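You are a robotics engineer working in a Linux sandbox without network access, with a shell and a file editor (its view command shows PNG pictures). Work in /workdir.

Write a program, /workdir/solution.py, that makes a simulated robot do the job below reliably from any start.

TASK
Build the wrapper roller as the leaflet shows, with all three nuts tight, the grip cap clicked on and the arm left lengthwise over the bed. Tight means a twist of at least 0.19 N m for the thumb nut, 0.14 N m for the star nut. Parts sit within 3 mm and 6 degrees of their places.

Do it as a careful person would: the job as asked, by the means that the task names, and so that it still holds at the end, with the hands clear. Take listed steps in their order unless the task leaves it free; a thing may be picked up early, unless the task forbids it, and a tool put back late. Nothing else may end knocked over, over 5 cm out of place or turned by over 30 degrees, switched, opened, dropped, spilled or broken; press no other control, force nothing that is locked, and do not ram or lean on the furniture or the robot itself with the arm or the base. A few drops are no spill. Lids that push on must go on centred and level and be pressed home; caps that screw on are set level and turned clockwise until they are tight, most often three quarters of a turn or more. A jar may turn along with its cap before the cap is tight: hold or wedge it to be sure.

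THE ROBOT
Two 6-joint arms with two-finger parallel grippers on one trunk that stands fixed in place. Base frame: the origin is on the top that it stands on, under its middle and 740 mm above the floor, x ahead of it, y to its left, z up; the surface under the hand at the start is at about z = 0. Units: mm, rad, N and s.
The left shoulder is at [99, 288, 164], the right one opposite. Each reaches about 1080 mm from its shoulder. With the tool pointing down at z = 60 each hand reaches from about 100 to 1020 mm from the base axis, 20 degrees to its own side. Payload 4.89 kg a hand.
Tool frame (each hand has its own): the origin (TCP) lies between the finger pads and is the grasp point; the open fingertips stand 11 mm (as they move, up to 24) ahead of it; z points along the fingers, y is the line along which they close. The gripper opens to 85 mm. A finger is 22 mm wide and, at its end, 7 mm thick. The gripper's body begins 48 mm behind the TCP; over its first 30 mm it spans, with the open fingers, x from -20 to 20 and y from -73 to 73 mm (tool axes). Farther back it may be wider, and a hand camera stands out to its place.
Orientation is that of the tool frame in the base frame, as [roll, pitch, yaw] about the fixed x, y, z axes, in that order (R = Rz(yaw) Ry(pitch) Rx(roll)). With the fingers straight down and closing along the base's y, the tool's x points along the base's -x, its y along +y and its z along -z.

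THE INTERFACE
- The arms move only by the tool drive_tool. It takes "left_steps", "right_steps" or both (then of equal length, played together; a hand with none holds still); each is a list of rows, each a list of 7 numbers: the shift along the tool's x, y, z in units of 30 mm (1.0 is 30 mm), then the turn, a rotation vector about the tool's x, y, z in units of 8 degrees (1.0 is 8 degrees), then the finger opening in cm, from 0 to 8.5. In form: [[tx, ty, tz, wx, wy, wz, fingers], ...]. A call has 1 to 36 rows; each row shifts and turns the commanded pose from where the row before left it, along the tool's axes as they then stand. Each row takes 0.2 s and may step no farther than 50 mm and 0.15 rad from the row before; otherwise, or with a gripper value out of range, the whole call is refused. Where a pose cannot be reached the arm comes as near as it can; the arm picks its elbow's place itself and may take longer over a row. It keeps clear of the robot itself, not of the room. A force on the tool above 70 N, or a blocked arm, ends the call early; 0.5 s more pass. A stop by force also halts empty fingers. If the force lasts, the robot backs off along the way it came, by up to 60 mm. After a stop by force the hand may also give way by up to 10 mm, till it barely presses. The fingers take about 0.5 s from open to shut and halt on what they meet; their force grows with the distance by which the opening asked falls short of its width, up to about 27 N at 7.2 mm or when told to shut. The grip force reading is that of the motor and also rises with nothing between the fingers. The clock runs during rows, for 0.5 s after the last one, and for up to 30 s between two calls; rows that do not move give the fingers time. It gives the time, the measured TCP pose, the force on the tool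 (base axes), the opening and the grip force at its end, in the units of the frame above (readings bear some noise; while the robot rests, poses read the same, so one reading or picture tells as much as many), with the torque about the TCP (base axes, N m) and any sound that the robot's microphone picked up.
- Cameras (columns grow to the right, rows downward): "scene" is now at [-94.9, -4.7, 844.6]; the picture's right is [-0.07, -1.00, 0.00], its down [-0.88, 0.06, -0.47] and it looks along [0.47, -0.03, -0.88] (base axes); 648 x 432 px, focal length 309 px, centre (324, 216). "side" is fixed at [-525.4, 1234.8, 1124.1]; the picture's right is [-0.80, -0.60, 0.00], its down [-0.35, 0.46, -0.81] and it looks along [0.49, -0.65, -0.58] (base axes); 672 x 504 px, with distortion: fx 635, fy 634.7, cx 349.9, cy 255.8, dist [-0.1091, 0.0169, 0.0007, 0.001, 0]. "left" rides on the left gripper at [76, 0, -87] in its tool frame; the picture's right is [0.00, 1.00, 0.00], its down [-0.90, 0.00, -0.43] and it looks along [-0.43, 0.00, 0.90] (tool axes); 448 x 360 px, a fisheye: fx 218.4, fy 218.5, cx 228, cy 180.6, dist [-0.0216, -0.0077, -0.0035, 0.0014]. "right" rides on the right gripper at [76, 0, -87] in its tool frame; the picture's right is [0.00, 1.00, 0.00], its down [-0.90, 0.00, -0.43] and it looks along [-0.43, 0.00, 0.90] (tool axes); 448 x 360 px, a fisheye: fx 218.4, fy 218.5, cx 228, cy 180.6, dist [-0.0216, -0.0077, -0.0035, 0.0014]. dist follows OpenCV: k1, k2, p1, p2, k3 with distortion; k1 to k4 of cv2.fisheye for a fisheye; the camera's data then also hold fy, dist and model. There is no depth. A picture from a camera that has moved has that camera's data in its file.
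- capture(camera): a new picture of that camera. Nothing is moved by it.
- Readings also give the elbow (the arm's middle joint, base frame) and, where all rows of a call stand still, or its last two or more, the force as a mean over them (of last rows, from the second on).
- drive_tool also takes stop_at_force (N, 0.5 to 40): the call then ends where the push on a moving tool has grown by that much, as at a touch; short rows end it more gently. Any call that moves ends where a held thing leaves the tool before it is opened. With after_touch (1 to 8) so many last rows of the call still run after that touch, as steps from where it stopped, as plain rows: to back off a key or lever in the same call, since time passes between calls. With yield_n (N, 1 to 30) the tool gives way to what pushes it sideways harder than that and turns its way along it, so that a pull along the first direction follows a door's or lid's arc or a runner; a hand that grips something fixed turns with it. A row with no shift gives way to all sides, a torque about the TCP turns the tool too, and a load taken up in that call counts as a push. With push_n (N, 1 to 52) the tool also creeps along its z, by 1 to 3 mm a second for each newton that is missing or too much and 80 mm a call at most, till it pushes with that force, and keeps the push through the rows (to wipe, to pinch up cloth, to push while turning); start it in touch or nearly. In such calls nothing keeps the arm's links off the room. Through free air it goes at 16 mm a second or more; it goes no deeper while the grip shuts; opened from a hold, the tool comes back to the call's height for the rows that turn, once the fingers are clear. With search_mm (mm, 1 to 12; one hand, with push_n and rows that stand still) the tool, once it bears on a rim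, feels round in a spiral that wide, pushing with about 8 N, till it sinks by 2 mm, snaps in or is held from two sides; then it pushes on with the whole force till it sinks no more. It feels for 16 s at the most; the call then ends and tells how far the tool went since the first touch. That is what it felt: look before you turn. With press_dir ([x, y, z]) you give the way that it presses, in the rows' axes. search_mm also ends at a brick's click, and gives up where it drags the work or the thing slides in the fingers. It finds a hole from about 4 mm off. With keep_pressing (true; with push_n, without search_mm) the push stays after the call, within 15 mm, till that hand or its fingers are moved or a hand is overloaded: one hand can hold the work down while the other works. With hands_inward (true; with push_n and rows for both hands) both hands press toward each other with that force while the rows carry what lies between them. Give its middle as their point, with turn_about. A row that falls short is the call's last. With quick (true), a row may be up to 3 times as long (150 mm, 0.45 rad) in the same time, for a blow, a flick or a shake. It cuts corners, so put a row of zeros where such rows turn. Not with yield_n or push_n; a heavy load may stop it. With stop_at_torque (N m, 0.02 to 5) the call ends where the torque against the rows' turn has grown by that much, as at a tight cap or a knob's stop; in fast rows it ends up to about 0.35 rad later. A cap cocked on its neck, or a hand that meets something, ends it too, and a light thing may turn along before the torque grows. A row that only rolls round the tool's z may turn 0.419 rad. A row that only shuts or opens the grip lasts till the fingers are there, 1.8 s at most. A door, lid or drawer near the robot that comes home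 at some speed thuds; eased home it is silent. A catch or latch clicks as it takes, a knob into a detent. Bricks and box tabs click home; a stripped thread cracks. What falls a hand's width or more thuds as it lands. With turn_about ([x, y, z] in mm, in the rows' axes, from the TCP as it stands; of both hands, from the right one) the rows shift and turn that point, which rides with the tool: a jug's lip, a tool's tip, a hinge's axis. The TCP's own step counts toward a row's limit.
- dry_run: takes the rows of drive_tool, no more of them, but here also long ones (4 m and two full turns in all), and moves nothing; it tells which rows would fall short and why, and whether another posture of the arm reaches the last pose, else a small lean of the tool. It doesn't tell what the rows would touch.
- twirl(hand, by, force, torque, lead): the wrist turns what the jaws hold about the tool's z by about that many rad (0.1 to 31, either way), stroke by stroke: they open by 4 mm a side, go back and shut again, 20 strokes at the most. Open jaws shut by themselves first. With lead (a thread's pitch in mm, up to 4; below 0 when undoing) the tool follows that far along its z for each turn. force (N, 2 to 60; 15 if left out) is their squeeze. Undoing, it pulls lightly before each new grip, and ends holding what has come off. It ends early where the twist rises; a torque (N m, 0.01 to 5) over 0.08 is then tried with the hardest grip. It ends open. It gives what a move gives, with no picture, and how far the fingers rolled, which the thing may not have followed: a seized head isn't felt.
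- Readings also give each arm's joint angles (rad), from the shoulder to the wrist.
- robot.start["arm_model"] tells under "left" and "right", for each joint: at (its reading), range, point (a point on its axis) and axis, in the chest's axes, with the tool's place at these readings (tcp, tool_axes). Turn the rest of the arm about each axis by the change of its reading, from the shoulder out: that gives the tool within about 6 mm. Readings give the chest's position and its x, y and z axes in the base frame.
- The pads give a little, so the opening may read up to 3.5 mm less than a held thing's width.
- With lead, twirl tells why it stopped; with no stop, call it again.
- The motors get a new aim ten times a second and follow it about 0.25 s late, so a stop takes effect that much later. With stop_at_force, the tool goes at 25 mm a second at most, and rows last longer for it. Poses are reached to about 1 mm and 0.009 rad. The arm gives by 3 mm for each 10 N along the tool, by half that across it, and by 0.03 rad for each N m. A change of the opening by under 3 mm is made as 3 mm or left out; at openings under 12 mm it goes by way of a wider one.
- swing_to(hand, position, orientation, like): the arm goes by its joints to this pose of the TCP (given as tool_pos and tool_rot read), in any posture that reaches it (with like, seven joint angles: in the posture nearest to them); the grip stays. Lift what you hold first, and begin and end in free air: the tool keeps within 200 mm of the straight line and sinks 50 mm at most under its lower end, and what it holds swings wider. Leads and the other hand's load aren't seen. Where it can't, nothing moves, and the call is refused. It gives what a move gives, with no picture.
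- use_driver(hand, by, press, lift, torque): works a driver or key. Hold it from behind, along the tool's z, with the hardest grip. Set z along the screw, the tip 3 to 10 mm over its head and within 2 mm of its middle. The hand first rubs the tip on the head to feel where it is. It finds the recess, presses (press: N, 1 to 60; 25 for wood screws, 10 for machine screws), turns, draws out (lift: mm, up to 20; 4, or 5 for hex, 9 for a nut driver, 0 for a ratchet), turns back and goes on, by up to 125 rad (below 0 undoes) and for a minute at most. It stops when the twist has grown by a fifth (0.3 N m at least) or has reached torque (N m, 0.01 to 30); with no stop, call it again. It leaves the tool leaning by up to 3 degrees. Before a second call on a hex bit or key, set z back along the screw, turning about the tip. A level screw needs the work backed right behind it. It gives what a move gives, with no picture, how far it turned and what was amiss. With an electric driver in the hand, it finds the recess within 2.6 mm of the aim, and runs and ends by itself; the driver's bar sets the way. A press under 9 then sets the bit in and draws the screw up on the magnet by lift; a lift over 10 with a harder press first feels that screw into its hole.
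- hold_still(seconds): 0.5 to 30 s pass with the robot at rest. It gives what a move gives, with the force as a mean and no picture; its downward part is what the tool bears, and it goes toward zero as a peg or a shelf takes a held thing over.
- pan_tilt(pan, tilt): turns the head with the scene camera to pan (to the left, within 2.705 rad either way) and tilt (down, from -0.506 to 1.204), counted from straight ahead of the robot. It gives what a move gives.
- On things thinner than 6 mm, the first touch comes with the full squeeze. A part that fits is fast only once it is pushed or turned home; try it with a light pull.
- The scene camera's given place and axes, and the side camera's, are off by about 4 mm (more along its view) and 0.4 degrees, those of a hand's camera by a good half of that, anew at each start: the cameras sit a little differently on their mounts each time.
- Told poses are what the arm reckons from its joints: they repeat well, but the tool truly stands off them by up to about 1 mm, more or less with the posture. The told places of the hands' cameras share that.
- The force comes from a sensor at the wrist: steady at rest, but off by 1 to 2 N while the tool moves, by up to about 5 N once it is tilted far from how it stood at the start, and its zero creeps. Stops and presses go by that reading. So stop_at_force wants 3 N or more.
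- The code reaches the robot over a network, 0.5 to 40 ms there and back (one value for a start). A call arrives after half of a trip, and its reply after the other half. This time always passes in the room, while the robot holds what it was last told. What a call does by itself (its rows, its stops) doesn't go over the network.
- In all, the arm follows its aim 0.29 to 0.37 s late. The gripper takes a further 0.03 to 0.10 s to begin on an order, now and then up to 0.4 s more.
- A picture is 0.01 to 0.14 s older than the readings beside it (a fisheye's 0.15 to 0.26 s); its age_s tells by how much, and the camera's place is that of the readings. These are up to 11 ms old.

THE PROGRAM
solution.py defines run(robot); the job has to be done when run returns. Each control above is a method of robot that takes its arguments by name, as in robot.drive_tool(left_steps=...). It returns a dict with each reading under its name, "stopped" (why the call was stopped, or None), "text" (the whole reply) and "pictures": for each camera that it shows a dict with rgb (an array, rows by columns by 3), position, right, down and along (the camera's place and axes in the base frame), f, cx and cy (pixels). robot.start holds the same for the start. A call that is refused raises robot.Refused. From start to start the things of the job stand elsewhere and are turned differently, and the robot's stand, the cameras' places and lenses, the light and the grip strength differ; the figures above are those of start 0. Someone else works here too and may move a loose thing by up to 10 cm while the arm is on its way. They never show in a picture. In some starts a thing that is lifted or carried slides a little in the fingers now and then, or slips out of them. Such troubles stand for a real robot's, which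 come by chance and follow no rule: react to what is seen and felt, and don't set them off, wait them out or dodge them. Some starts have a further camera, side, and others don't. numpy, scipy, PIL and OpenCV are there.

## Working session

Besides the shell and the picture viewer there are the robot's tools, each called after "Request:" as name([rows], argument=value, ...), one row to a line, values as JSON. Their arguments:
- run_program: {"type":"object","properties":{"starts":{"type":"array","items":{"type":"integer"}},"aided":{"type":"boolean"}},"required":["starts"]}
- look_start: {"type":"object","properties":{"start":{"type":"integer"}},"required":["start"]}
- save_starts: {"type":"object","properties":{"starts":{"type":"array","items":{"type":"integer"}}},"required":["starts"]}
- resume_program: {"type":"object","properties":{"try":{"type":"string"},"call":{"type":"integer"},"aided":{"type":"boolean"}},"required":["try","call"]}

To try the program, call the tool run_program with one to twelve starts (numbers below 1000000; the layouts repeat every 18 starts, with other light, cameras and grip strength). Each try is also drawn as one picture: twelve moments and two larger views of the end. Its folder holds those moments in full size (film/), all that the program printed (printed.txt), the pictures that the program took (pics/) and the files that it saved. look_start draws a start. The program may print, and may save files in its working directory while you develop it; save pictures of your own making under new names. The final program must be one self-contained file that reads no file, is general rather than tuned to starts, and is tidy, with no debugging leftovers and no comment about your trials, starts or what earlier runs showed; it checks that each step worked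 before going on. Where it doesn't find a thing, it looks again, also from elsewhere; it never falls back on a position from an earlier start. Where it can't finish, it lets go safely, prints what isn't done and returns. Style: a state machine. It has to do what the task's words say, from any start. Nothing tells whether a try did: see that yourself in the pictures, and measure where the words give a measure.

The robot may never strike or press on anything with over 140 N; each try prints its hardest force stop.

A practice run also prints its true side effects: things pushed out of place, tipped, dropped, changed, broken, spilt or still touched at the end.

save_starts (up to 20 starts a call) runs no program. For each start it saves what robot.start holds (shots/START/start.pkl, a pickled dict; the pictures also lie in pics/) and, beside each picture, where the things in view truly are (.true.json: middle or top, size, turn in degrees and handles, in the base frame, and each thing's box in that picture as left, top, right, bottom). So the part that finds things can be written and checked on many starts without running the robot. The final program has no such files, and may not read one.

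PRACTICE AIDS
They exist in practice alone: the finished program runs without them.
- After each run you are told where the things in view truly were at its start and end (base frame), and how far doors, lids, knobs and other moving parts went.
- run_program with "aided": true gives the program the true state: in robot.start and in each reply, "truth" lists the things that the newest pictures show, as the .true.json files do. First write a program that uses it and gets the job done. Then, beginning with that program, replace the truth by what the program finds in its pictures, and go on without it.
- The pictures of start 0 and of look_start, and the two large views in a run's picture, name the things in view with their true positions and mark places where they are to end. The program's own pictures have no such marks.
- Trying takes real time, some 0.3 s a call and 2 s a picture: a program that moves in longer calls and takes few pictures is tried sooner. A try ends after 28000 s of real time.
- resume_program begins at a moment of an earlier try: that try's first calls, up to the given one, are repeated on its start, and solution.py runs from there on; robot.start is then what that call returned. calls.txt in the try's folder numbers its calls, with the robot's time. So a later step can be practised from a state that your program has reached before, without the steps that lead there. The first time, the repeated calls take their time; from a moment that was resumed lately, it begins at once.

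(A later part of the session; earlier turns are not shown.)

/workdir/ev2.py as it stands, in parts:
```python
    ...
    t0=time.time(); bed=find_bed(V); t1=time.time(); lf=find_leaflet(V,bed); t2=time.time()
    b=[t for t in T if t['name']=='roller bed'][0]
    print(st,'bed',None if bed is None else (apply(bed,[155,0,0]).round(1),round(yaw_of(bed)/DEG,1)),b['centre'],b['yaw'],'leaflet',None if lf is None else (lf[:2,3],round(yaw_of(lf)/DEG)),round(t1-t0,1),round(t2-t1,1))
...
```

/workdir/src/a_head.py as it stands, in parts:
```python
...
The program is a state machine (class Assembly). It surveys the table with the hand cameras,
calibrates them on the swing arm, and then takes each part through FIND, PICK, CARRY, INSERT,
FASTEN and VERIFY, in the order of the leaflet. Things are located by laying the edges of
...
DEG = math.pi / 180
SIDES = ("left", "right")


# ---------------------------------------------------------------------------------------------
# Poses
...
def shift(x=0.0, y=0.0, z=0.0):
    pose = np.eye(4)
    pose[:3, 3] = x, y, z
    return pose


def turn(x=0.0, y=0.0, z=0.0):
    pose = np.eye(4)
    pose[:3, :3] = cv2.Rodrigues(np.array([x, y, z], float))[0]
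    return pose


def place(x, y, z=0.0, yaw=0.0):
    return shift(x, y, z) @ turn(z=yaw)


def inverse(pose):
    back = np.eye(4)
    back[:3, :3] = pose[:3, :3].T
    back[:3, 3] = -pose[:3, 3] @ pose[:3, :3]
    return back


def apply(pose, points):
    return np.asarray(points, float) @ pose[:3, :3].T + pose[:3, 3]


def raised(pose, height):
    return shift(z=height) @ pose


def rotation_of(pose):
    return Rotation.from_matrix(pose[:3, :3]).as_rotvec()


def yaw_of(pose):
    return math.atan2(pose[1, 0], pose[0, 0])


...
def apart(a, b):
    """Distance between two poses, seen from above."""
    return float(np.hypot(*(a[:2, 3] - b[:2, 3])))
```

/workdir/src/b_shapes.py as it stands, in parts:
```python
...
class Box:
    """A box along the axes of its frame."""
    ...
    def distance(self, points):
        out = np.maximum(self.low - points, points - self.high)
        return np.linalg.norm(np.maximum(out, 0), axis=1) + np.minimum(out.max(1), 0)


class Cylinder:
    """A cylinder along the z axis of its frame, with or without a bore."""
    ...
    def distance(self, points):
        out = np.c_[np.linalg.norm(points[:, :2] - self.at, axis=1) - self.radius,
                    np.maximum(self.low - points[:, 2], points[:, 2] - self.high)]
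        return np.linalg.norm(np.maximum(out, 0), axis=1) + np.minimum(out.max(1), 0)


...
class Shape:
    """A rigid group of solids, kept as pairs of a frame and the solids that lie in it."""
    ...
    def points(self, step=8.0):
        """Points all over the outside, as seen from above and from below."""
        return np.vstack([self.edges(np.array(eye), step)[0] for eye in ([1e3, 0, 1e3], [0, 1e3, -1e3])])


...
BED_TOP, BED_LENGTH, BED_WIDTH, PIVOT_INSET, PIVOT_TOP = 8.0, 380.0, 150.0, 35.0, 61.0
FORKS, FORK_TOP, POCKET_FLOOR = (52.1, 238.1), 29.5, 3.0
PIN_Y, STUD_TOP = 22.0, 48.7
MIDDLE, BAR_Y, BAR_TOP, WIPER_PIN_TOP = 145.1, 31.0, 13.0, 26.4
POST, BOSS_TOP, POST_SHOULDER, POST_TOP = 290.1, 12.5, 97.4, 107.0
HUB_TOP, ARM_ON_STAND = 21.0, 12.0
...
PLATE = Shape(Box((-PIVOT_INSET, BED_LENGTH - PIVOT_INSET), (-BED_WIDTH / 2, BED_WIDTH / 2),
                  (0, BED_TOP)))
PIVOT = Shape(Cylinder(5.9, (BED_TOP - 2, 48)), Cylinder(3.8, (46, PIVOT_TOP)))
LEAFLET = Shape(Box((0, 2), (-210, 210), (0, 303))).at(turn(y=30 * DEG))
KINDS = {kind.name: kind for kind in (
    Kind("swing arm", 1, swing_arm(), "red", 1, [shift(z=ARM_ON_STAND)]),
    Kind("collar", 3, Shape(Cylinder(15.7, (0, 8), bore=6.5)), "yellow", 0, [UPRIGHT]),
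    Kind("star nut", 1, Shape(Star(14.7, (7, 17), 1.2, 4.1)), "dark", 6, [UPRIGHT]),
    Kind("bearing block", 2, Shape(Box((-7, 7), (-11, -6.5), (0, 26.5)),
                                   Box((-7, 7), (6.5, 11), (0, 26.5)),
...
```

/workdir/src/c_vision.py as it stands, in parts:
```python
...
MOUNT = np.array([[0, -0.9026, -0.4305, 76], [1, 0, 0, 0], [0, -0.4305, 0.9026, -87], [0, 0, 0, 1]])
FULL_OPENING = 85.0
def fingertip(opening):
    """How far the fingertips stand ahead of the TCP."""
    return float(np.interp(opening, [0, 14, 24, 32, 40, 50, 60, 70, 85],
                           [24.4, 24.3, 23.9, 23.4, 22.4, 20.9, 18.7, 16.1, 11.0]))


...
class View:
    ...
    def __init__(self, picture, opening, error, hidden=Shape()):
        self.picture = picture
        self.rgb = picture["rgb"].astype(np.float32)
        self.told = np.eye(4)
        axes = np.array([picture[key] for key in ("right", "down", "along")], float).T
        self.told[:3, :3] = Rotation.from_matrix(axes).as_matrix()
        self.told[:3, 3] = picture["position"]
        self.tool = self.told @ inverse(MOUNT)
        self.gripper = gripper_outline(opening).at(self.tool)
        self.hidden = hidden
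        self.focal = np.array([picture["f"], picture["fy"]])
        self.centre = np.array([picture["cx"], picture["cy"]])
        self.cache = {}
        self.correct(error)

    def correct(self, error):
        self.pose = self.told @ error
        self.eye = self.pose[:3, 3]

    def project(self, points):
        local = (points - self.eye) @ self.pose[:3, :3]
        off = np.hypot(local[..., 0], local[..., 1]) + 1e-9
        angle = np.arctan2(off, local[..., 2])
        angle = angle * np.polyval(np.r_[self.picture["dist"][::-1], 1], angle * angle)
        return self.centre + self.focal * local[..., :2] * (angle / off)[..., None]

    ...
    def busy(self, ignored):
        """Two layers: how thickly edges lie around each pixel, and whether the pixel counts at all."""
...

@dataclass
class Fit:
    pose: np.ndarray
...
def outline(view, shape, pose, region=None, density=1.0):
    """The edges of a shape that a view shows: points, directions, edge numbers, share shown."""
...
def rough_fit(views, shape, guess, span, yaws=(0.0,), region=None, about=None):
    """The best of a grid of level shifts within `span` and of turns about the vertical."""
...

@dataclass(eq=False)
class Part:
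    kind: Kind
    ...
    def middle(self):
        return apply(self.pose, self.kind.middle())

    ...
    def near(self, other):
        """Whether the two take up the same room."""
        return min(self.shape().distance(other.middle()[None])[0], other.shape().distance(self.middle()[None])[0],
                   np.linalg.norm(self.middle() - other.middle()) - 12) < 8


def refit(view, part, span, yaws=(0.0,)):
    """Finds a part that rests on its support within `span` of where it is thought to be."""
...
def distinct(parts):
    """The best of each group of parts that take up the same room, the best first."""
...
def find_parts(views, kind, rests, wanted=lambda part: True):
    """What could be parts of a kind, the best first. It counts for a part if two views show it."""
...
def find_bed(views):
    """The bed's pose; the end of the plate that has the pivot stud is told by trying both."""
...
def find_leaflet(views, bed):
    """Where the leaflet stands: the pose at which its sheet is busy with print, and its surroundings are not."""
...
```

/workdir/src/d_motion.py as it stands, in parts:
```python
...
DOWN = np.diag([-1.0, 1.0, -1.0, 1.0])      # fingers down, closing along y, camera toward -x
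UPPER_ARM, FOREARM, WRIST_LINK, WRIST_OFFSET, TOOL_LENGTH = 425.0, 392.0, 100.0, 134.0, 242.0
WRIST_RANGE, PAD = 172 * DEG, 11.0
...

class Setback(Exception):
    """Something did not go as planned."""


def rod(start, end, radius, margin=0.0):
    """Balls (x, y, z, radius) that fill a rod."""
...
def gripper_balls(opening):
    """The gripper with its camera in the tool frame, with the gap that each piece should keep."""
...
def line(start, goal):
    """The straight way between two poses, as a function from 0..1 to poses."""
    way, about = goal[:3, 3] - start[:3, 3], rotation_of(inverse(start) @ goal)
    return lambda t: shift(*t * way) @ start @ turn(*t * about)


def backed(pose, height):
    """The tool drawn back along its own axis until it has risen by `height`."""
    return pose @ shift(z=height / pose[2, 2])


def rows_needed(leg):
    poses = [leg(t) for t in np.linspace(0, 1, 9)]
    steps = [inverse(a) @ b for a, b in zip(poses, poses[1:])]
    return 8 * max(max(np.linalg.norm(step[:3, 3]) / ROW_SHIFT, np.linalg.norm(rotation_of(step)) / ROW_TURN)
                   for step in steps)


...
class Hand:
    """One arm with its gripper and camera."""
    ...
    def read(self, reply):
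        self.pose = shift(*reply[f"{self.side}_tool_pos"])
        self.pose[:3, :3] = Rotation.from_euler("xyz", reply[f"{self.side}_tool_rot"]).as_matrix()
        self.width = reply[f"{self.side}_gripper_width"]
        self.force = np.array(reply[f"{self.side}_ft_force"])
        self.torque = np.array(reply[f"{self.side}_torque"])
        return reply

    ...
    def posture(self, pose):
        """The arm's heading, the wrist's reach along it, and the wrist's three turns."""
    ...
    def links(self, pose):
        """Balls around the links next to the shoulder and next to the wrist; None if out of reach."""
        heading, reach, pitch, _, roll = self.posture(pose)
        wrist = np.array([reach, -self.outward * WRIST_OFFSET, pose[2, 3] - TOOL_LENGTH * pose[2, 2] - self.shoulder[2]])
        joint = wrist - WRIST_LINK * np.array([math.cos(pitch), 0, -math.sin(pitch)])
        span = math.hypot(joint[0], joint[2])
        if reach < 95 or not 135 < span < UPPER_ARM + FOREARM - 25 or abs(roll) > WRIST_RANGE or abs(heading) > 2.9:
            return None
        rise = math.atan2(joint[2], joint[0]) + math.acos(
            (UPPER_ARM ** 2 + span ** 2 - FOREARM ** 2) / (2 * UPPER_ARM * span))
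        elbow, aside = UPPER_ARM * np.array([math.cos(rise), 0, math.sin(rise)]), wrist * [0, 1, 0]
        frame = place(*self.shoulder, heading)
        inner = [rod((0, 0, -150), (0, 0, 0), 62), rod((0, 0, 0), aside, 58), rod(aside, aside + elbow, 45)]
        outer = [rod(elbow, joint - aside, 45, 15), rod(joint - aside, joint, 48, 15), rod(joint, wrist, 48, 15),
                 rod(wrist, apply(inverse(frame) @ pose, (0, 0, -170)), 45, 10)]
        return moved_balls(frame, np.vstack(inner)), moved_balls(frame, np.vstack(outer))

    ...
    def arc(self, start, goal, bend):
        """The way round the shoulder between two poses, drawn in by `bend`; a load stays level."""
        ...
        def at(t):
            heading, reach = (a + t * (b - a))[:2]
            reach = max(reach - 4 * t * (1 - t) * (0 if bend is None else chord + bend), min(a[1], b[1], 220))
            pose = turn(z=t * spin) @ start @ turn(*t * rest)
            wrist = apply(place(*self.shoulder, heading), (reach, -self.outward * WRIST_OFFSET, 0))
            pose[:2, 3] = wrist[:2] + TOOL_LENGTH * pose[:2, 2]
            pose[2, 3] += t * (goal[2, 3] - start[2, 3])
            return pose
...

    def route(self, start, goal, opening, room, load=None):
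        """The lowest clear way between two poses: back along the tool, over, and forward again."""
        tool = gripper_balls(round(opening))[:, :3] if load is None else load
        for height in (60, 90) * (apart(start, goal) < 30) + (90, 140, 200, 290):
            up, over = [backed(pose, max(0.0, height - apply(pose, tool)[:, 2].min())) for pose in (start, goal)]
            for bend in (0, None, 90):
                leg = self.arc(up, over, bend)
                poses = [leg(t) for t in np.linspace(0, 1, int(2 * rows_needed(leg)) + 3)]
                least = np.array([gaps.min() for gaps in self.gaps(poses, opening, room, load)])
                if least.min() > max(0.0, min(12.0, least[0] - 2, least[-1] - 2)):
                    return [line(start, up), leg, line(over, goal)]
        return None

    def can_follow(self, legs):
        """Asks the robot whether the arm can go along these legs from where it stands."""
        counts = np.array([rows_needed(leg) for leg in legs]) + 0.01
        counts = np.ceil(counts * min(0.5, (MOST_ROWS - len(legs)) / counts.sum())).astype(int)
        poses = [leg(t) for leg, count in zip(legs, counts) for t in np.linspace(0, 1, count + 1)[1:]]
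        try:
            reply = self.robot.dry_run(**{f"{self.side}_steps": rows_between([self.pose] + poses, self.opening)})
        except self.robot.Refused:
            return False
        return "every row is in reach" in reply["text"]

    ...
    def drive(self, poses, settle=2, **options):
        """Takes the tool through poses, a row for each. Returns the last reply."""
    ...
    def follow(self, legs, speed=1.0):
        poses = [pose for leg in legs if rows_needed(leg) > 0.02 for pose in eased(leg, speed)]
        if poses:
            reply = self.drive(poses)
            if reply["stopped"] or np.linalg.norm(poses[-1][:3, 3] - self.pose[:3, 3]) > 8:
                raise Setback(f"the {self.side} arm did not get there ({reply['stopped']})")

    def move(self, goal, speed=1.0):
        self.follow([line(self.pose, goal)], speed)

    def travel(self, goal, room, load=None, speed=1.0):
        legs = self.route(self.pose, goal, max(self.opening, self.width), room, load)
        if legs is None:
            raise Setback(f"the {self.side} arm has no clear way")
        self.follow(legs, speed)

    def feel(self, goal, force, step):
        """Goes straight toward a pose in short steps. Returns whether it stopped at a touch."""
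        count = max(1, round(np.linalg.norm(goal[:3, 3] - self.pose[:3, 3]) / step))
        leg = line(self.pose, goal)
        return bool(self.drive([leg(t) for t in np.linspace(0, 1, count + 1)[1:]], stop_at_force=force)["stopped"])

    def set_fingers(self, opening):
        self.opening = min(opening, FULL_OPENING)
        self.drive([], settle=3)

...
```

```bash
cd /workdir && cat > src/e_plan.py <<'E'
# ---------------------------------------------------------------------------------------------
# The leaflet's steps, and how each part is held
# ---------------------------------------------------------------------------------------------

@dataclass(eq=False)
class Step:
    name: str
    kind: Kind
    on_arm: bool                   # whether `seat` is in the swing arm's frame or in the bed's
    seat: np.ndarray
    entry: float                   # the height over its seat at which the part meets what guides it
    torque: float = 0.0            # N m, for a nut
    releases: tuple = ((0, 0),)    # tilts about the part's x, each with the gap it leaves over the seat


def leaflet_steps():
    def on_bed(name, kind, z, **more):
        return Step(name, KINDS[kind], False, shift(z=z), PIVOT_TOP - z, **more)

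    def on_arm(name, kind, x, y, z, top, **more):
        return Step(name, KINDS[kind], True, shift(x, y, z), top - z, **more)

    forks = list(zip(("inner", "outer"), FORKS))
    return [on_bed("lower pivot collar", "collar", BED_TOP),
            on_bed("swing arm", "swing arm", BED_TOP + 8),
            on_bed("upper pivot collar", "collar", BED_TOP + 8 + HUB_TOP),
            on_bed("star nut", "star nut", BED_TOP + 16 + HUB_TOP, torque=0.21),
            *[on_arm(f"{end} bearing block", "bearing block", x, 0, POCKET_FLOOR, FORK_TOP) for end, x in forks],
            on_arm("wiper", "wiper", MIDDLE, BAR_Y, BAR_TOP, WIPER_PIN_TOP),
            on_arm("drum", "drum", MIDDLE, 0, POCKET_FLOOR + 9.1, FORK_TOP + 4.5,
                   releases=((52, 8.5), (35, 18), (20, 24.5), (0, 35))),
            *[on_arm(f"{end} cover", "cover", x, 0, FORK_TOP, STUD_TOP) for end, x in forks],
            *[on_arm(f"{end} thumb nut", "thumb nut", x, PIN_Y, FORK_TOP + 10, STUD_TOP, torque=0.28)
              for end, x in forks],
            on_arm("handle collar", "collar", POST, 0, BOSS_TOP, POST_TOP),
            on_arm("grip", "grip", POST, 0, BOSS_TOP + 8, POST_TOP),
            on_arm("grip cap", "cap", POST, 0, POST_SHOULDER, POST_TOP)]


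@dataclass
class Hold:
    """The pads close along the part's y, turned by `across`, and may lean about that line."""
    width: float
    floor: float                   # how far down the part the pads reach
    leans: tuple = (0, 15, -15, 25, -25, 35, -35)
    spot: tuple = (0, 0)
    across: float = 0.0
    spare: float = 16.0            # how much wider the fingers stand on their way down

    def corner(self, lean):
        """Where the pads' lowest corner lies: toward the side of the lean, and above the part's origin."""
        return PAD * max(0.0, 1 - abs(lean) / (40 * DEG)), self.floor

    def tool(self, lean):
        """The tool's pose in the part's frame."""
        side, (aside, height) = math.copysign(1, lean), self.corner(lean)
        return (place(*self.spot, height, self.across) @ shift(side * aside) @ turn(y=lean) @ DOWN
                @ shift(side * PAD, 0, -fingertip(self.width)))


class PocketHold(Hold):
    """For a bearing block: a corner of the pads dips between the posts of the fork."""

    def corner(self, lean):
        return 11.7 * math.cos(2 * lean), self.floor - 11.7 * abs(math.sin(2 * lean))


HOLDS = {"collar": Hold(32, 1.8),
         "swing arm": Hold(13.6, 2.5, (0,), (167, BAR_Y), spare=11),
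         "star nut": Hold(31.5, 5),
         "bearing block": PocketHold(14, 27.8, (32, 40, -32), across=90 * DEG),
         "wiper": Hold(14, 8),
         "drum": Hold(38.6, -6, (0,)),
         "cover": Hold(64, 1.8),
         "thumb nut": Hold(26.5, 5),
         "grip": Hold(32, 48),
         "cap": Hold(24, 3.5)}
STROKE = 120 * DEG
LOOK_BACK, HOVER = 60.0, 32.0      # how far the hand stays back to look at a part, and at its seat


def alike_yaws(kind):
    return np.arange(0, 360, 360 / (kind.fold or 24)) * DEG


# ---------------------------------------------------------------------------------------------
# What is known of the bench
# ---------------------------------------------------------------------------------------------

TABLE = Shape(Box((-2e3, 2e3), (-2e3, 2e3), (-100, 0)))
MAST = Shape(Cylinder(50, (0, 900)), Box((-100, 60), (-45, 45), (80, 120)))


class Bench:
    def __init__(self):
        self.bed = self.arm = self.leaflet = None      # poses; `arm` once it is on the pivot
        self.loose = []                                # parts on the table
        self.fitted = []                               # steps that are done

    def base(self, step):
        return self.arm if step.on_arm else self.bed

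    def seat(self, step):
        return self.arm if step.kind.name == "swing arm" and step in self.fitted else self.base(step) @ step.seat

    def fitted_parts(self, skip=None):
        return sum((step.kind.shape.at(self.seat(step)) for step in self.fitted if step.kind.name != skip), Shape())

    def fixtures(self):
        if self.bed is None:
            return MAST
        return MAST + LEAFLET.at(self.leaflet) + (PLATE + PIVOT).at(self.bed) + self.fitted_parts()

    def room(self, without=None):
        """All that the arms have to keep clear of."""
        return sum((part.shape() for part in self.loose if part is not without), TABLE + self.fixtures())

    def locate(self, view, step, span=10.0):
        """Corrects the pose of what a step's part goes on. Returns how well the picture fits it."""
        shape = KINDS["swing arm"].shape if step.on_arm else PLATE + PIVOT
        view.hidden += self.fitted_parts(skip="swing arm" if step.on_arm else None)
        seat = self.seat(step)
        region = (seat[:3, 3], 100.0)
        pose, _ = rough_fit([view], shape, self.base(step), span, np.arange(-2, 3) * DEG, region, seat[:3, 3])
        frame = pose @ step.seat
        fit = fine_fit([view], shape, pose, [3, 3, 0.002, 0, 0, 0.02], frame, region)
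        if fit.quality > 0.35:
            self.arm, self.bed = (fit.pose, self.bed) if step.on_arm else (self.arm, fit.pose)
        return fit.quality


# ---------------------------------------------------------------------------------------------
# Choosing a hand and a grasp
# ---------------------------------------------------------------------------------------------

@dataclass
class Plan:
    hand: Hand
    part: Part
    grasp: np.ndarray              # the tool in the part's frame
    goal: np.ndarray               # where the part is let go, relative to its seat


def ranked(hand, options, opening, room):
    """Those options at whose tool poses the arm is clear of the room, the roomiest first.
    An option is a thing to give back and a list of poses."""
    count = len(options[0][1])
    gaps = hand.gaps([pose for _, poses in options for pose in poses], opening, room)
    costs = []
    for number, (choice, poses) in enumerate(options):
        mine = np.concatenate(gaps[number * count:(number + 1) * count])
        if mine.min() > 0:
            roll = max(abs(hand.posture(pose)[4]) for pose in poses)
            costs.append((np.exp(-mine / 15).mean() + 0.01 * roll ** 2, number))
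    return [options[number][0] for _, number in sorted(costs)]


def pick_options(hand, part, grasp, room):
    """The turns of a part about its own axis at which a hand can take it with this grasp."""
    hold = HOLDS[part.kind.name]
    poses = [part.pose @ turn(z=yaw) for yaw in alike_yaws(part.kind)]
    options = [(pose, [backed(pose @ grasp, back) for back in (2.5, LOOK_BACK / 2, LOOK_BACK)]) for pose in poses]
    return ranked(hand, options, min(FULL_OPENING, hold.width + hold.spare), room)


def place_options(hand, step, seat, release, grasp, room):
    """The goals at which a hand with this grasp can bring a step's part to its seat."""
    tilt, gap = release
    options = []
    for yaw in alike_yaws(step.kind):
        goal = shift(z=gap) @ turn(x=tilt * DEG) @ turn(z=yaw)
        tool = seat @ goal @ grasp
        poses = [raised(tool, 0.5), raised(tool, max(0.5, (step.entry - gap) / 2)), hover_pose(tool, step.entry - gap)]
        if step.torque:
            poses += [raised(tool, 0.5) @ turn(z=share * STROKE) for share in np.arange(1, 7) / 6]
        options.append((goal, poses))
    return ranked(hand, options, HOLDS[step.kind.name].width + 4, room)


def hover_pose(tool, entry):
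    return backed(raised(tool, max(entry, 0.0)), HOVER)


def load_points(kind, grasp):
    return apply(inverse(grasp), kind.hull[::len(kind.hull) // 150 + 1])
E
cat > src/f_job.py <<'E'
# ---------------------------------------------------------------------------------------------
# The state machine
# ---------------------------------------------------------------------------------------------

class State(enum.Enum):
    SURVEY = enum.auto()           # find the bed, the leaflet and the swing arm
    CALIBRATE = enum.auto()        # learn how the hand cameras sit
    FIND = enum.auto()             # choose the next step's part, looking for it if need be
    PLAN = enum.auto()             # choose a hand and a grasp
    PICK = enum.auto()
    CARRY = enum.auto()
    INSERT = enum.auto()
    FASTEN = enum.auto()
    VERIFY = enum.auto()
    INSPECT = enum.auto()          # look over the whole roller
    RECOVER = enum.auto()
    STOP = enum.auto()


class Assembly:
    def __init__(self, robot):
        self.robot = robot
        self.hands = [Hand(robot, side) for side in SIDES]
        self.bench = Bench()
        self.todo = leaflet_steps()
        self.views = []            # of the latest survey, each with the hand that took it
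        self.busy = None           # the hand that isn't parked
        self.part = self.plan_now = None
        self.held = None           # the part in the tool's frame, while it is in the fingers

    @property
    def step(self):
        return self.todo[0]

    def run(self, state=State.SURVEY):
        while state is not State.STOP:
            try:
                state = getattr(self, state.name.lower())()
            except (Setback, self.robot.Refused) as why:
                print(f"{state.name}: {why}")
                state = State.RECOVER

    # Shared moves

    def park(self, hand):
        pose = place(*hand.shoulder[:2], yaw=hand.outward * 45 * DEG) @ shift(340, -hand.outward * WRIST_OFFSET, 350)
        hand.opening = FULL_OPENING
        hand.travel(pose @ DOWN, self.bench.room())

    def use(self, hand):
        """Only one hand works at a time; the other waits out of its way."""
        if self.busy not in (None, hand):
            self.park(self.busy)
        self.busy = hand
        return hand

    def look_around(self, offset=0.0):
        self.views = []
        for hand in self.hands:
            self.use(hand).opening = FULL_OPENING
            ys = (540, 310, 80) if hand.side == "left" else (-580, -350, -120)
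            for x, y in [(450, y) for y in ys] + [(220, y) for y in ys[:0:-1]] + [(260, ys[0])]:
                tool = turn(y=15 * DEG) @ DOWN
                hand.travel(shift(x + offset, y, 400) @ shift(*-apply(tool, MOUNT[:3, 3])) @ tool, self.bench.room())
                self.views.append((hand, hand.look()))
        return [view for _, view in self.views]

    def sort_out(self, kinds):
        """Notes where the latest survey shows the loose parts of these kinds."""
        views, taken = [view for _, view in self.views], self.bench.fixtures()
        found = [part for kind in kinds for part in find_parts(
            views, kind, kind.rests, lambda part: taken.distance(part.middle()[None])[0] > 15)]
        others = [part for part in self.bench.loose if part.kind not in kinds]
        found = [part for part in distinct(found) if not any(part.near(other) for other in others)]
        for kind in kinds:
            needed = sum(step.kind is kind for step in self.todo)
            others += [part for part in found if part.kind is kind and part.score > 0.45][:needed]
        self.bench.loose = others

    # States

    def survey(self):
        for hand in self.hands:
            hand.move(raised(hand.pose, max(0.0, 330 - hand.pose[2, 3])))
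        self.park(self.hands[1])
        views = self.look_around()
        bed = find_bed(views)
        leaflet = None if bed is None else find_leaflet(views, bed)
        if leaflet is None:
            raise Setback("the bed and the leaflet were not found")
        self.bench.bed, self.bench.leaflet = bed, leaflet
        self.sort_out([KINDS["swing arm"]])
        if not self.bench.loose:
            raise Setback("the swing arm was not found")
        return State.CALIBRATE

    def calibrate(self):
        arm, room = self.bench.loose[0], self.bench.room()
        for hand in self.hands[::-1]:
            self.use(hand)
            target = apply(arm.pose, (FORKS[0], 0, FORK_TOP))
            heading, views = hand.posture(shift(*target) @ DOWN)[0], []
            for roll, lean, back in ((-135, 0, 80), (-90, 20, 170), (-45, 0, 80), (45, 0, 80), (90, -15, 150),
                                     (135, 0, 80)):
                for more in (0, 50, 100):
                    pose = place(*target, heading + roll * DEG) @ turn(y=lean * DEG) @ DOWN @ shift(z=-back - more)
                    legs = hand.route(hand.pose, pose, hand.opening, room)
                    if legs and hand.can_follow(legs):
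                        hand.follow(legs)
                        views.append(hand.look())
                        break
            hand.mount, arm.pose = find_mount(views, arm)
        for hand, view in self.views:
            view.correct(hand.mount)
        self.sort_out([kind for kind in KINDS.values() if kind is not arm.kind])
        return State.FIND

    def find(self):
        if not self.todo:
            return State.INSPECT
        parts = [part for part in self.bench.loose if part.kind is self.step.kind]
        if not parts:
            raise Setback(f"no {self.step.kind.name} is in sight")
        self.part = max(parts, key=lambda part: part.score)
        return State.PLAN

    def plan(self):
        part, step, hold = self.part, self.step, HOLDS[self.part.kind.name]
        seat, room = self.bench.seat(step), self.bench.room(without=part)
        opening = min(FULL_OPENING, hold.width + hold.spare)

        def cost(choice):
            hand, lean, release = choice
            far = max(np.hypot(*(point - hand.shoulder)[:2]) for point in (part.middle(), seat[:3, 3]))
            return far / 20 + abs(lean - 2) + 3 * release[1]

        leans = (0,) if step.torque else hold.leans
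        for hand, lean, release in sorted(itertools.product(self.hands, leans, step.releases), key=cost):
            grasp = hold.tool(lean * DEG)
            picks = pick_options(hand, part, grasp, room)
            goals = picks and place_options(hand, step, seat, release, grasp, room)
            for pose, goal in list(zip(picks, goals))[:1] + list(zip(picks[-1:], goals[-1:])):
                self.use(hand)
                take, leave = pose @ grasp, seat @ goal @ grasp
                look, hover = backed(take, LOOK_BACK), hover_pose(leave, step.entry - release[1])
                there = hand.route(hand.pose, look, opening, room)
                back = hand.route(look, hover, hold.width, room, load_points(part.kind, grasp))
                if there and back and hand.can_follow(
                        there + [line(look, take), line(take, look)] + back + [line(hover, leave)]):
                    part.pose, self.plan_now = pose, Plan(hand, part, grasp, goal)
                    return State.PICK
        raise Setback(f"no hand can bring the {step.name} to its place")

    def pick(self):
        hand, part, grasp = self.plan_now.hand, self.part, self.plan_now.grasp
        hold = HOLDS[part.kind.name]
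        hand.opening = min(FULL_OPENING, hold.width + hold.spare)
        hand.travel(backed(part.pose @ grasp, LOOK_BACK), self.bench.room())
        seen = refit(hand.look(), part, 14, np.arange(-3, 4) * 3 * DEG if part.kind.fold else (0.0,))
        if seen.score < 0.45:
            self.bench.loose.remove(part)
            raise Setback(f"the {part.kind.name} is no longer where it was")
        part.pose = seen.pose
        take = part.pose @ grasp
        hand.move(backed(take, 32))
        if hand.feel(take, 8, 5):
            raise Setback(f"the fingers met something on the way to the {part.kind.name}")
        hand.set_fingers(0)
        if not -4.5 < hand.width - hold.width < 3:
            raise Setback(f"the fingers closed to {hand.width:.0f} mm on the {part.kind.name}")
        fit = fine_fit([hand.look()], part.kind.shape, part.pose, [2, 2, 0.002, 0, 0, 0.05], shift(*part.middle()))
        self.held = inverse(hand.pose) @ fit.pose
        self.bench.loose.remove(part)
        lifted = raised(hand.pose, 14)
        hand.follow([line(hand.pose, lifted), line(lifted, backed(lifted, LOOK_BACK - 14))], 0.4)
        return State.CARRY

    def tool_goal(self):
        return self.bench.seat(self.step) @ self.plan_now.goal @ inverse(self.held)

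    def carry(self):
        hand, entry = self.plan_now.hand, self.step.entry - self.plan_now.goal[2, 3]
        load = load_points(self.part.kind, inverse(self.held))
        hand.travel(hover_pose(self.tool_goal(), entry), self.bench.room(), load, 0.6)
        return State.INSERT

    def check_hold(self, view):
        hand, kind = self.plan_now.hand, self.part.kind
        frame = hand.pose @ shift(z=fingertip(hand.width) - 6)
        doubt = [2, 2, 2, 0.03, 0.05, 0.03] if kind.name == "swing arm" else [2, 2, 0.002, 0, 0, 0.03]
        fit = fine_fit([view], kind.shape, hand.pose @ self.held, doubt, frame)
        if fit.quality < 0.35:
            raise Setback(f"the {kind.name} has shifted in the fingers")
        self.held = inverse(hand.pose) @ fit.pose
        view.hidden += kind.shape.at(fit.pose)

    def insert(self):
        hand, step, gap = self.plan_now.hand, self.step, self.plan_now.goal[2, 3]
        view = hand.look()
        self.check_hold(view)
        if self.bench.locate(view, step) < 0.35:
            raise Setback(f"the seat of the {step.name} is not where it was")
        goal = self.tool_goal()
        above = raised(goal, max(step.entry - gap, 0) + 4)
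        hand.follow([line(hand.pose, raised(above, 6)), line(raised(above, 6), above)], 0.5)
        for _ in range(3):
            hand.feel(raised(goal, 0 if gap else -2.5), 5, 2)
            left = hand.pose[2, 3] - goal[2, 3]
            if step.torque or step.kind.name == "cap":
                return State.FASTEN
            if left < 1.5:
                return State.VERIFY
            hand.drive([], push_n=6, search_mm=3, press_dir=(-hand.pose[2, :3]).tolist())
            goal[:2, 3] = hand.pose[:2, 3]
        raise Setback(f"the {step.name} stuck {left:.0f} mm above its seat")

    def fasten(self):
        hand, step = self.plan_now.hand, self.step
        if step.torque:
            hand.read(self.robot.twirl(hand=hand.side, by=31, torque=step.torque, lead=1.25))
        else:
            hand.feel(raised(self.tool_goal(), -15), 40, 2)
        return State.VERIFY

    def verify(self):
        hand, step = self.plan_now.hand, self.step
        pose = hand.pose @ self.held
        hand.set_fingers(HOLDS[step.kind.name].width + (4 if self.plan_now.goal[2, 3] else 8))
        self.held = None
        hand.move(backed(hand.pose, LOOK_BACK), 0.5)
        view = hand.look(self.bench.fixtures())
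        if step.kind.name != "swing arm":
            pose = self.bench.seat(step) @ turn(z=yaw_of(inverse(self.bench.seat(step)) @ pose))
        fit = fine_fit([view], step.kind.shape, pose, [1, 1, 1, 0.01, 0.01, 0.05])
        if step.kind.name == "swing arm":
            self.bench.arm = place(*fit.pose[:2, 3], step.seat[2, 3], yaw_of(fit.pose))
        self.bench.fitted.append(self.todo.pop(0))
        return State.FIND

    def inspect(self):
        self.park(self.busy)
        return State.STOP

    def recover(self):
        return State.STOP


def run(robot):
    Assembly(robot).run()
E
cat >> src/c_vision.py <<'E'


def find_mount(views, part):
    """How a camera sits off its told place, and a part's pose, from views of it from all round."""
    if len(views) < 4:
        raise Setback("too few places could be reached to calibrate a camera")
    region = (part.pose[:3, 3], 170.0)
    for view in views:
        view.correct(np.eye(4))
    seen = [refit(view, part, 12, np.arange(-3, 4) * DEG).pose for view in views]
    rows = np.vstack([np.c_[np.eye(2), -view.pose[:2, :3]] for view in views] + [np.eye(5)[2:] / 4])
    places = np.r_[np.concatenate([apply(pose, (FORKS[0], 0, 0))[:2] for pose in seen]), 0, 0, 0]
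    solved = np.linalg.lstsq(rows, places, rcond=None)[0]
    mount = shift(*solved[2:])
    pose = place(*solved[:2], part.pose[2, 3], yaw_of(sum(seen))) @ shift(-FORKS[0])
    for view in views:
        view.correct(mount)
    fit, mount = fine_fit(views, part.kind.shape, pose, [3, 3, 1, 0.01, 0.01, 0.03], region=region, mount=mount,
                          reaches=(4, 3, 2, 1.5, 1.2, 1.2))
    return mount, fit.pose
E
python3 - <<'E'
s=open('/workdir/src/d_motion.py').read()
blk='''class Setback(Exception):
    """Something did not go as planned."""


'''
s=s.replace(blk,''); open('/workdir/src/d_motion.py','w').write(s)
s=open('/workdir/src/a_head.py').read()
s=s.replace('SIDES = ("left", "right")\n\n\n','SIDES = ("left", "right")\n\n\n'+blk); open('/workdir/src/a_head.py','w').write(s)
s=open('/workdir/src/c_vision.py').read()
s=s.replace('''        self.cache = {}
        self.correct(error)

    def correct(self, error):
        self.pose = self.told @ error
        self.eye = self.pose[:3, 3]
''','''        self.correct(error)

    def correct(self, error):
        self.pose = self.told @ error
        self.eye = self.pose[:3, 3]
        self.cache = {}
''')
open('/workdir/src/c_vision.py','w').write(s)
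s=open('/workdir/src/b_shapes.py').read()
s=s.replace('@dataclass\nclass Kind','@dataclass(eq=False)\nclass Kind'); open('/workdir/src/b_shapes.py','w').write(s)
E
cat > dev/hooks.py <<'E'


# ======================= development hooks =======================
import base64, pickle, sys, time, traceback, zlib
np.set_printoptions(suppress=True, precision=2, linewidth=200)
class Dv: n=0; t=0; log=open('trace.txt','w'); state=''; job=None; fits=[]; nfit=0; step=0
def T(*a): print(f'{Dv.n:3d} {Dv.t:5.0f}',*a,file=Dv.log,flush=True)
def six(p): return np.r_[p[:3,3],rotation_of(p)/DEG]
class Spy:
    def __init__(s,r): s.r=r; s.start=r.start; s.Refused=r.Refused
    def __getattr__(s,name):
        def f(**k):
            Dv.n+=1
            try: rep=getattr(s.r,name)(**k)
            except s.r.Refused as e:
                T('  REFUSED',name,str(e)[:200]); raise
            Dv.t=rep.get('time_s',Dv.t)
            if name=='dry_run':
                if 'every row' not in rep['text']: T('  dry',rep['text'][:160].replace('\n',' | '))
            elif name!='capture':
                side=k.get('hand') or ('left' if 'left_steps' in k else 'right' if 'right_steps' in k else Dv.job.busy.side)
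                opt={a:b for a,b in k.items() if not a.endswith('_steps') and a not in('press_dir','hand')}
                extra={a:b for a,b in rep.items() if not a.startswith(('left','right','chest','head')) and a not in('text','pictures','time_s','stopped','truth')}
                if opt or rep['stopped'] or extra or Dv.state in('PICK','FASTEN','VERIFY','INSERT'):
                    T('  ',side[0],name[:5],len(k.get(side+'_steps',[])),opt or '',rep[side+'_tool_pos'],'F',rep[side+'_ft_force'],'M',rep[side+'_torque'],'w',rep[side+'_gripper_width'],rep['stopped'] or '',extra or '')
            return rep
        return f
_ff=fine_fit
def overlay(view,shape,pose,region,size=200):
    pts=outline(view,shape,pose,region,density=0.8)[0]
    if len(pts)<3: pts=shape.at(pose).points()
    px=view.project(pts); c=(px.min(0)+px.max(0))/2; h=min(max(np.ptp(px,axis=0).max()/2*1.25,40),220); k=size/h
    M=np.array([[k,0,size-k*c[0]],[0,k,size-k*c[1]]])
    im=cv2.warpAffine(view.picture['rgb'][:,:,::-1],M,(2*size,2*size),flags=cv2.INTER_CUBIC)
    for p in px@M[:,:2].T+M[:,2]: cv2.circle(im,(int(p[0]*8),int(p[1]*8)),4,(0,255,0),-1,cv2.LINE_AA,3)
    return im
def fine_fit(views,shape,guess,doubt,frame=None,region=None,mount=None,**k):
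    out=_ff(views,shape,guess,doubt,frame,region,mount,**k)
    who=sys._getframe(1).f_code.co_name
    if who=='refit': who=sys._getframe(2).f_code.co_name
    if who not in('sightings','find_bed','<listcomp>') and views:
        fit=out[0] if mount is not None else out; fr=guess if frame is None else frame
        Dv.nfit+=1
        T('   fit',Dv.nfit,who,f'q={fit.quality:.2f} seen={fit.seen:.2f} d=',six(inverse(fr)@fit.pose@inverse(guess)@fr),'at',fit.pose[:3,3],f'{yaw_of(fit.pose)/DEG:.1f}', *(['mount',six(out[1])] if mount is not None else []))
        im=overlay(views[0],shape,fit.pose,region); cv2.putText(im,f'{Dv.nfit} {who} {fit.quality:.2f}',(4,16),0,0.55,(0,255,255),1)
        cv2.imwrite(f'fit{Dv.nfit:03d}.jpg',im,[cv2.IMWRITE_JPEG_QUALITY,88])
    return out
def snap(job,state):
    b=job.bench; steps=job.all_steps
    P=lambda p:(p.kind.name,p.pose,p.score)
    d=dict(state=state,n=Dv.n,bed=b.bed,arm=b.arm,leaflet=b.leaflet,loose=[P(p) for p in b.loose],fitted=[steps.index(s) for s in b.fitted],todo=[steps.index(s) for s in job.todo],
        hands=[(h.mount,h.opening) for h in job.hands],busy=None if job.busy is None else job.hands.index(job.busy),held=job.held,
        part=None if job.part is None else (b.loose.index(job.part) if job.part in b.loose else P(job.part)),
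        plan=None if job.plan_now is None else {k:(job.hands.index(v) if k=='hand' else v) for k,v in vars(job.plan_now).items() if k!='part'},
        more={k:v for k,v in vars(b).items() if k not in('bed','arm','leaflet','loose','fitted')})
    with open('snaps.pkl','ab') as f: pickle.dump(d,f)
def restore(job,d):
    b=job.bench; steps=job.all_steps; P=lambda t:Part(KINDS[t[0]],t[1],t[2])
    b.bed,b.arm,b.leaflet=d['bed'],d['arm'],d['leaflet']; b.loose=[P(t) for t in d['loose']]
    vars(b).update(d.get('more',{}))
    b.fitted=[steps[i] for i in d['fitted']]; job.todo=[steps[i] for i in d['todo']]
    for h,(m,o) in zip(job.hands,d['hands']): h.mount,h.opening=m,o
    job.busy=None if d['busy'] is None else job.hands[d['busy']]; job.held=d['held']
    job.part=None if d['part'] is None else b.loose[d['part']] if isinstance(d['part'],int) else P(d['part'])
    if d['plan']: job.plan_now=Plan(**{**d['plan'],'hand':job.hands[d['plan']['hand']],'part':job.part})
    Dv.n=d['n']; return State[d['state']]
def spied(name):
    inner=getattr(Assembly,name.lower())
    def f(job):
        Dv.state=name; snap(job,name); t0=time.process_time()
        if name=='FIND' and job.todo:
            if STOP_AT is not None and job.all_steps.index(job.step)>=STOP_AT: return State.STOP
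            T('=====',job.all_steps.index(job.step),job.step.name)
        elif name!='PLAN': T(name)
        try: nxt=inner(job)
        except Exception as e: T('  !!',type(e).__name__,e); raise
        if name=='PLAN' and nxt is State.PICK:
            p=job.plan_now; h=p.hand
            T('PLAN',h.side,'part',job.part.pose[:3,3],'grasp',six(p.grasp@DOWN),'pick',np.array(h.posture(job.part.pose@p.grasp))*[57.3,1,57.3,57.3,57.3],'goal',six(p.goal),f'cpu {time.process_time()-t0:.1f}')
        if name=='CALIBRATE': T('loose',[(p.kind.name[:5],*p.middle()[:2].round().astype(int).tolist(),round(p.score,2)) for p in job.bench.loose])
        return nxt
    setattr(Assembly,name.lower(),f)
SNAP=None; STOP_AT=None
def experiment(job,state): job.run(state)
#EXTRA
def run(robot):
    for s in State:
        if s is not State.STOP: spied(s.name)
    job=Dv.job=Assembly(Spy(robot)); job.all_steps=list(job.todo)
    state=restore(job,pickle.loads(zlib.decompress(base64.b64decode(SNAP)))) if SNAP else State.SURVEY
    try: experiment(job,state)
    except Exception: traceback.print_exc(file=sys.stdout)
    print('calls',Dv.n,'time',Dv.t,'todo',len(job.todo))
E
cat > mk.py <<'E'
"""mk.py [final] [stop=N] [snap=RUN:CALL[:STATE]] [exp=FILE]"""
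import sys,glob,pickle,zlib,base64
A=dict((a.split('=')+[1])[:2] for a in sys.argv[1:])
src='\n\n\n'.join(open(f).read().strip('\n') for f in sorted(glob.glob('src/?_*.py')))+'\n'
def snaps(run):
    out=[]
    with open(run+'/snaps.pkl','rb') as f:
        while True:
            try: out.append(pickle.load(f))
            except EOFError: return out
if 'final' not in A:
    extra=''
    if 'stop' in A: extra+=f"STOP_AT={A['stop']}\n"
    if 'snap' in A:
        run,call,*st=A['snap'].split(':'); run=glob.glob(f'runs/{run}*')[0]
        d=[d for d in snaps(run) if d['n']==int(call) and (not st or d['state']==st[0])][0]
        print(run,d['state'],d['n'],'step',d['todo'][:1])
        extra+=f"SNAP={base64.b64encode(zlib.compress(pickle.dumps(d)))!r}\n"
    if 'exp' in A: extra+=open(A['exp']).read()+'\n'
    src+=open('dev/hooks.py').read().replace('#EXTRA\n',extra)
open('solution.py','w').write(src); compile(src,'solution.py','exec')
E
cat > lib.py <<'E'
import glob,pickle,json,time,sys
exec('\n'.join(open(f).read() for f in sorted(glob.glob('/workdir/src/?_*.py'))))
np.set_printoptions(suppress=True, precision=2, linewidth=200)
NAME={'swing arm':'swing arm','collar':'brass collar','star nut':'star nut','bearing block':'bearing block','wiper':'dough wiper','drum':'steel drum','cover':'bearing cover','thumb nut':'thumb nut','grip':'wooden grip','cap':'grip cap'}
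def truth(st):
    T={}
    for f in glob.glob(f'/workdir/shots/{st%18}/pics/*.true.json'):
        for t in json.load(open(f))['things']: T[(t['name'],tuple(t['centre']))]=t
    return list(T.values())
def six(p): return np.r_[p[:3,3],rotation_of(p)/DEG]
def snaps(run):
    out=[]
    with open(glob.glob(f'/workdir/runs/{run}*')[0]+'/snaps.pkl','rb') as f:
        while True:
            try: out.append(pickle.load(f))
            except EOFError: return out
E
cat > dryplan.py <<'E'
# offline check of the planner on the true layouts
from lib import *
class Fake:
    class Refused(Exception): pass
    def __init__(s,st): s.start=pickle.load(open(f'shots/{st}/start.pkl','rb'))
    def dry_run(s,**k): return dict(text='every row is in reach')
def fake_follow(self,legs,speed=1): self.pose=legs[-1](1)
Hand.follow=fake_follow
for st in map(int,sys.argv[1:]):
    T=truth(st); job=Assembly(Fake(st)); b=job.bench; t0=time.time()
    t=[t for t in T if t['name']=='roller bed'][0]; b.bed=place(*t['centre'][:2],0,t['yaw']*DEG)@shift(-155); b.leaflet=place(t['centre'][0]+105,t['centre'][1]+10)
    for k in KINDS.values():
        for t in T:
            if t['name']==NAME[k.name]: b.loose.append(Part(k,place(*t['centre'][:2],0,t['yaw']*DEG)@k.rests[0]@shift(*((-146,-3,0) if k.name=='swing arm' else (0,0,0)))))
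    for h in job.hands: h.pose=raised(h.pose,100); job.park(h)
    out=[]
    while job.todo:
        job.find()
        try:
            job.plan(); p=job.plan_now; tool=b.seat(job.step)@p.goal@p.grasp; p.hand.pose=backed(tool,60)
            lean=round(rotation_of(turn(z=-HOLDS[job.part.kind.name].across)@p.grasp@DOWN)[1]/DEG)
            out.append(p.hand.side[0]+(str(lean) if lean else '')+(f'g{p.goal[2,3]:.0f}' if p.goal[2,3] else ''))
        except Setback as e: out.append('X('+job.step.name+')')
        b.loose.remove(job.part)
        if job.step.kind.name=='swing arm': b.arm=b.seat(job.step)
        b.fitted.append(job.todo.pop(0))
    print(st,*out,round(time.time()-t0))
E
python3 mk.py && python3 dryplan.py 0 2 11 14
```

```text
0 l l l l l32 l32 r lg8 X(inner cover) X(outer cover) X(inner thumb nut) X(outer thumb nut) X(handle collar) X(grip) X(grip cap) 46
2 r r l15 r l32 l32 r-15 rg18 l l r r l25 l r 6
11 l r r r r32 r32 r rg18 r r r X(outer thumb nut) r25 r r15 5
14 l l l15 X(star nut) l32 l32 r rg24 r l l l l25 l r 7
```

```bash
cd /workdir && python3 - <<'E'
s=open('src/d_motion.py').read()
i=s.index('    def route('); j=s.index('    def can_follow')
s=s[:i]+'''    def route(self, start, goal, opening, room, load=None):
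        """The lowest clear way between two poses: up from the one, over, and down to the other."""
        tool = gripper_balls(round(opening))[:, :3] if load is None else load

        def least_gaps(poses):
            return np.array([gaps.min() for gaps in self.gaps(poses, opening, room, load)])

        for height in (60,) * (apart(start, goal) < 30) + (90, 140, 200, 290):
            ends, wanted = [], 12.0
            for pose in (start, goal):
                rise = max(0.0, height - apply(pose, tool)[:, 2].min())
                choices = [raised(pose, rise), backed(pose, rise)]
                gaps = np.minimum(least_gaps(choices), 14.0)
                ends.append(choices[gaps.argmax()])
                wanted = min(wanted, gaps.max() - 2)
            for bend in (0, None, 90) * (wanted > -2):
                leg = self.arc(*ends, bend)
                if least_gaps([leg(t) for t in np.linspace(0, 1, int(2 * rows_needed(leg)) + 3)]).min() > wanted:
                    return [line(start, ends[0]), leg, line(ends[1], goal)]
        return None

'''+s[j:]
s=s.replace('(60,) * (apart(start, goal) < 30)','(60,) * bool(apart(start, goal) < 30)').replace('(0, None, 90) * (wanted > -2)','(0, None, 90) * bool(wanted > -2)')
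open('src/d_motion.py','w').write(s)
E
python3 dryplan.py 0 1 3 4 5 6 7 8 & python3 dryplan.py 9 10 11 12 13 14 15 16 17 > /tmp/o2; wait; cat /tmp/o2
```

```text
0 l l l l l32 l32 r rg8 X(inner cover) X(outer cover) X(inner thumb nut) X(outer thumb nut) X(handle collar) X(grip) X(grip cap) 5
1 l r l r l32 r-32 r rg8 l35 r r X(outer thumb nut) r25 l r 5
3 l15 l l r l32 l32 r rg8 l r r r l25 l r 6
4 l l l r l32 l32 l lg8 l l l r l25 l l15 5
5 l l l15 r l32 r32 l rg8 l l r r l25 l l 6
6 l l l r l32 l32 r rg18 l l r r l25 l r 5
7 l l l r l32 l32 l rg8 l l r r l25 l r 5
8 l l l r l32 l32 r rg8 l l r r r25 l l 5
9 l l l l l32 l32 r15 rg8 l r r r r25 l l 5
10 l l l15 r l32 l32 l rg8 X(inner cover) X(outer cover) X(inner thumb nut) X(outer thumb nut) X(handle collar) X(grip) X(grip cap) 6
11 l r r r r32 r32 r rg18 r r r X(outer thumb nut) r25 r r15 5
12 r-15 l l15 r l32 l32 l rg8 X(inner cover) X(outer cover) X(inner thumb nut) X(outer thumb nut) X(handle collar) X(grip) X(grip cap) 9
13 l l l X(star nut) l32 l32 r15 rg8 l l r r l25 l r 5
14 l l l15 X(star nut) l32 l32 r rg18 l25 l l l l25 l r 6
15 r r r r r32 r32 r rg24 r r r r r25 r r 5
16 l l l-15 l l32 l32 l rg8 l l r r r25 l l 5
17 l l r r l32 l32 l rg8 X(inner cover) X(outer cover) X(inner thumb nut) X(outer thumb nut) X(handle collar) X(grip) X(grip cap) 5
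```

```bash
cd /workdir && cat > t1.py <<'E'
import sys; sys.argv=['x']
src=open('dryplan.py').read().replace("for st in map(int,sys.argv[1:]):","for st in (0,1,13):").replace("except Setback as e: out.append('X('+job.step.name+')')","""except Setback as e:
            print(st,job.step.name,e,job.part.pose[:3,3]); hold=HOLDS[job.part.kind.name]; g=hold.tool(0); room=b.room(job.part)
            for h in job.hands:
                print(h.side,h.pose[:3,3],np.array(h.posture(h.pose)),h.gaps([h.pose,raised(h.pose,40)],40,room)[0].min(),len(pick_options(h,job.part,g,room)),len(place_options(h,job.step,b.seat(job.step),(0,0),g,room)))
                if job.step.torque:
                  print([round(x.min()) for x in h.gaps([raised(b.seat(job.step)@turn(z=y*DEG)@g,.5) for y in range(0,360,15)],hold.width+4,room)])
            break""")
exec(src)
E
python3 t1.py
```

```text
0 inner cover the right arm has no clear way [317. 399.   0.]
left [395.17 565.66 350.  ] [  0.79 340.     0.    -0.    -0.  ] 206.81455500321619 1 2
right [317.67  32.61 106.8 ] [  1.11 423.77  -0.57  -0.75   0.76] -6.775182800586364 2 2
0 l l l l l32 l32 r rg8 2
1 outer thumb nut no hand can bring the outer thumb nut to its place [ 253. -512.    0.]
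left [395.07 565.56 350.  ] [  0.79 340.     0.    -0.    -0.  ] 206.7349106754478 0 9
[6, 6, 6, 4, -1, -1, 4, 7, 6, 6, 6, 6, 6, 6, -1000, 4, -1, -1, 4, 7, 6, 6, 6, 6]
right [379.77 -17.82 144.24] [  0.64 496.18   0.    -0.     1.01] 52.31338068682063 0 9
[6, 6, 6, 4, -1, -1, 4, 7, 6, 6, 6, 6, 6, 6, 6, 4, -1, -1, 4, -1000, 6, 6, 6, 6]
1 l r l r l32 r-32 r rg8 l35 r r 4
13 star nut no hand can bring the star nut to its place [ 381. -415.    0.]
left [416.81  99.62 122.2 ] [ -0.45 460.29   0.    -0.    -0.15] 43.21350222326579 0 6
[8, 8, 8, 8, 8, 8, 8, 8, 8, 8, 8, 8, 8, 8, 8, 8, 8, -1000, 8, 8, 8, 8, 8, 8]
right [ 395.27 -565.76  350.  ] [ -0.79 340.     0.    -0.     0.  ] 206.90329513399 0 4
[8, 8, 8, 8, 8, 8, 8, 8, 8, 8, 8, 8, 8, 8, 8, 8, 8, 8, 8, 8, 8, -1000, 8, 8]
13 l l l 1
```

```bash
cd /workdir && python3 - <<'E'
s=open('src/d_motion.py').read()
s=s.replace('not 135 < span','not 123 < span').replace('(0, None, 90) * bool(wanted > -2)','(0, None, 90) * bool(wanted > -12)')
open('src/d_motion.py','w').write(s)
s=open('src/e_plan.py').read()
s=s.replace("MAST = Shape(Cylinder(50, (0, 900)), Box((-100, 60), (-45, 45), (80, 120)))","MAST = Shape(Cylinder(50, (0, 90)), Box((-100, 60), (-45, 45), (80, 120)), Cylinder(25, (0, 900)))")
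open('src/e_plan.py','w').write(s)
s=open('dryplan.py').read()
s=s.replace("t['yaw']*DEG)@k.rests[0]","(t['yaw']+90*(k.name=='drum'))*DEG)@k.rests[0]")
open('dryplan.py','w').write(s)
E
python3 dryplan.py 0 1 2 3 4 5 6 7 8 & python3 dryplan.py 9 10 11 12 13 14 15 16 17 > /tmp/o2; wait; cat /tmp/o2; python3 mk.py stop=3
```

```text
0 l l l l l32 l32 r rg8 l l15 r r l25 l r 3
1 l r l r l32 r32 r rg8 l35 r r r r25 l r 4
2 r r l15 r l32 l32 r-15 rg18 l l r r l25 l l-15 4
3 l15 l l r l32 l32 r rg8 l r r r l25 l r 4
4 l l l r l32 l32 l lg8 l l l r l25 l l 3
5 l l l15 r l32 r32 l rg8 l l r r l25 l l 4
6 l l l r l32 l32 r rg8 l l r r l25 l r 3
7 l l l r l32 l32 l rg8 l l r r l25 l r 3
8 l l l r l32 l32 r rg8 l l r r r25 l l 3
9 l l l l l32 l32 r rg8 l r r r r25 l l 3
10 l l l15 r l32 l32 l rg8 l15 l r r l25 l l 3
11 l r r r r32 r32 r rg18 r r r r r25 r r 3
12 r-15 l l15 r l32 l32 l rg8 l l r r l25 r l 4
13 l l l r l32 l32 r15 rg8 l l r r l25 l r 4
14 l l l15 X(star nut) l32 l32 r rg18 l15 l l l l25 l r 3
15 r r r r r32 r32 r rg18 r r r r r25 r r 4
16 l l l r l32 l32 l rg8 l l r r r25 l l 3
17 l l l15 r l32 l32 l rg8 l l l r l25 l l 3
```

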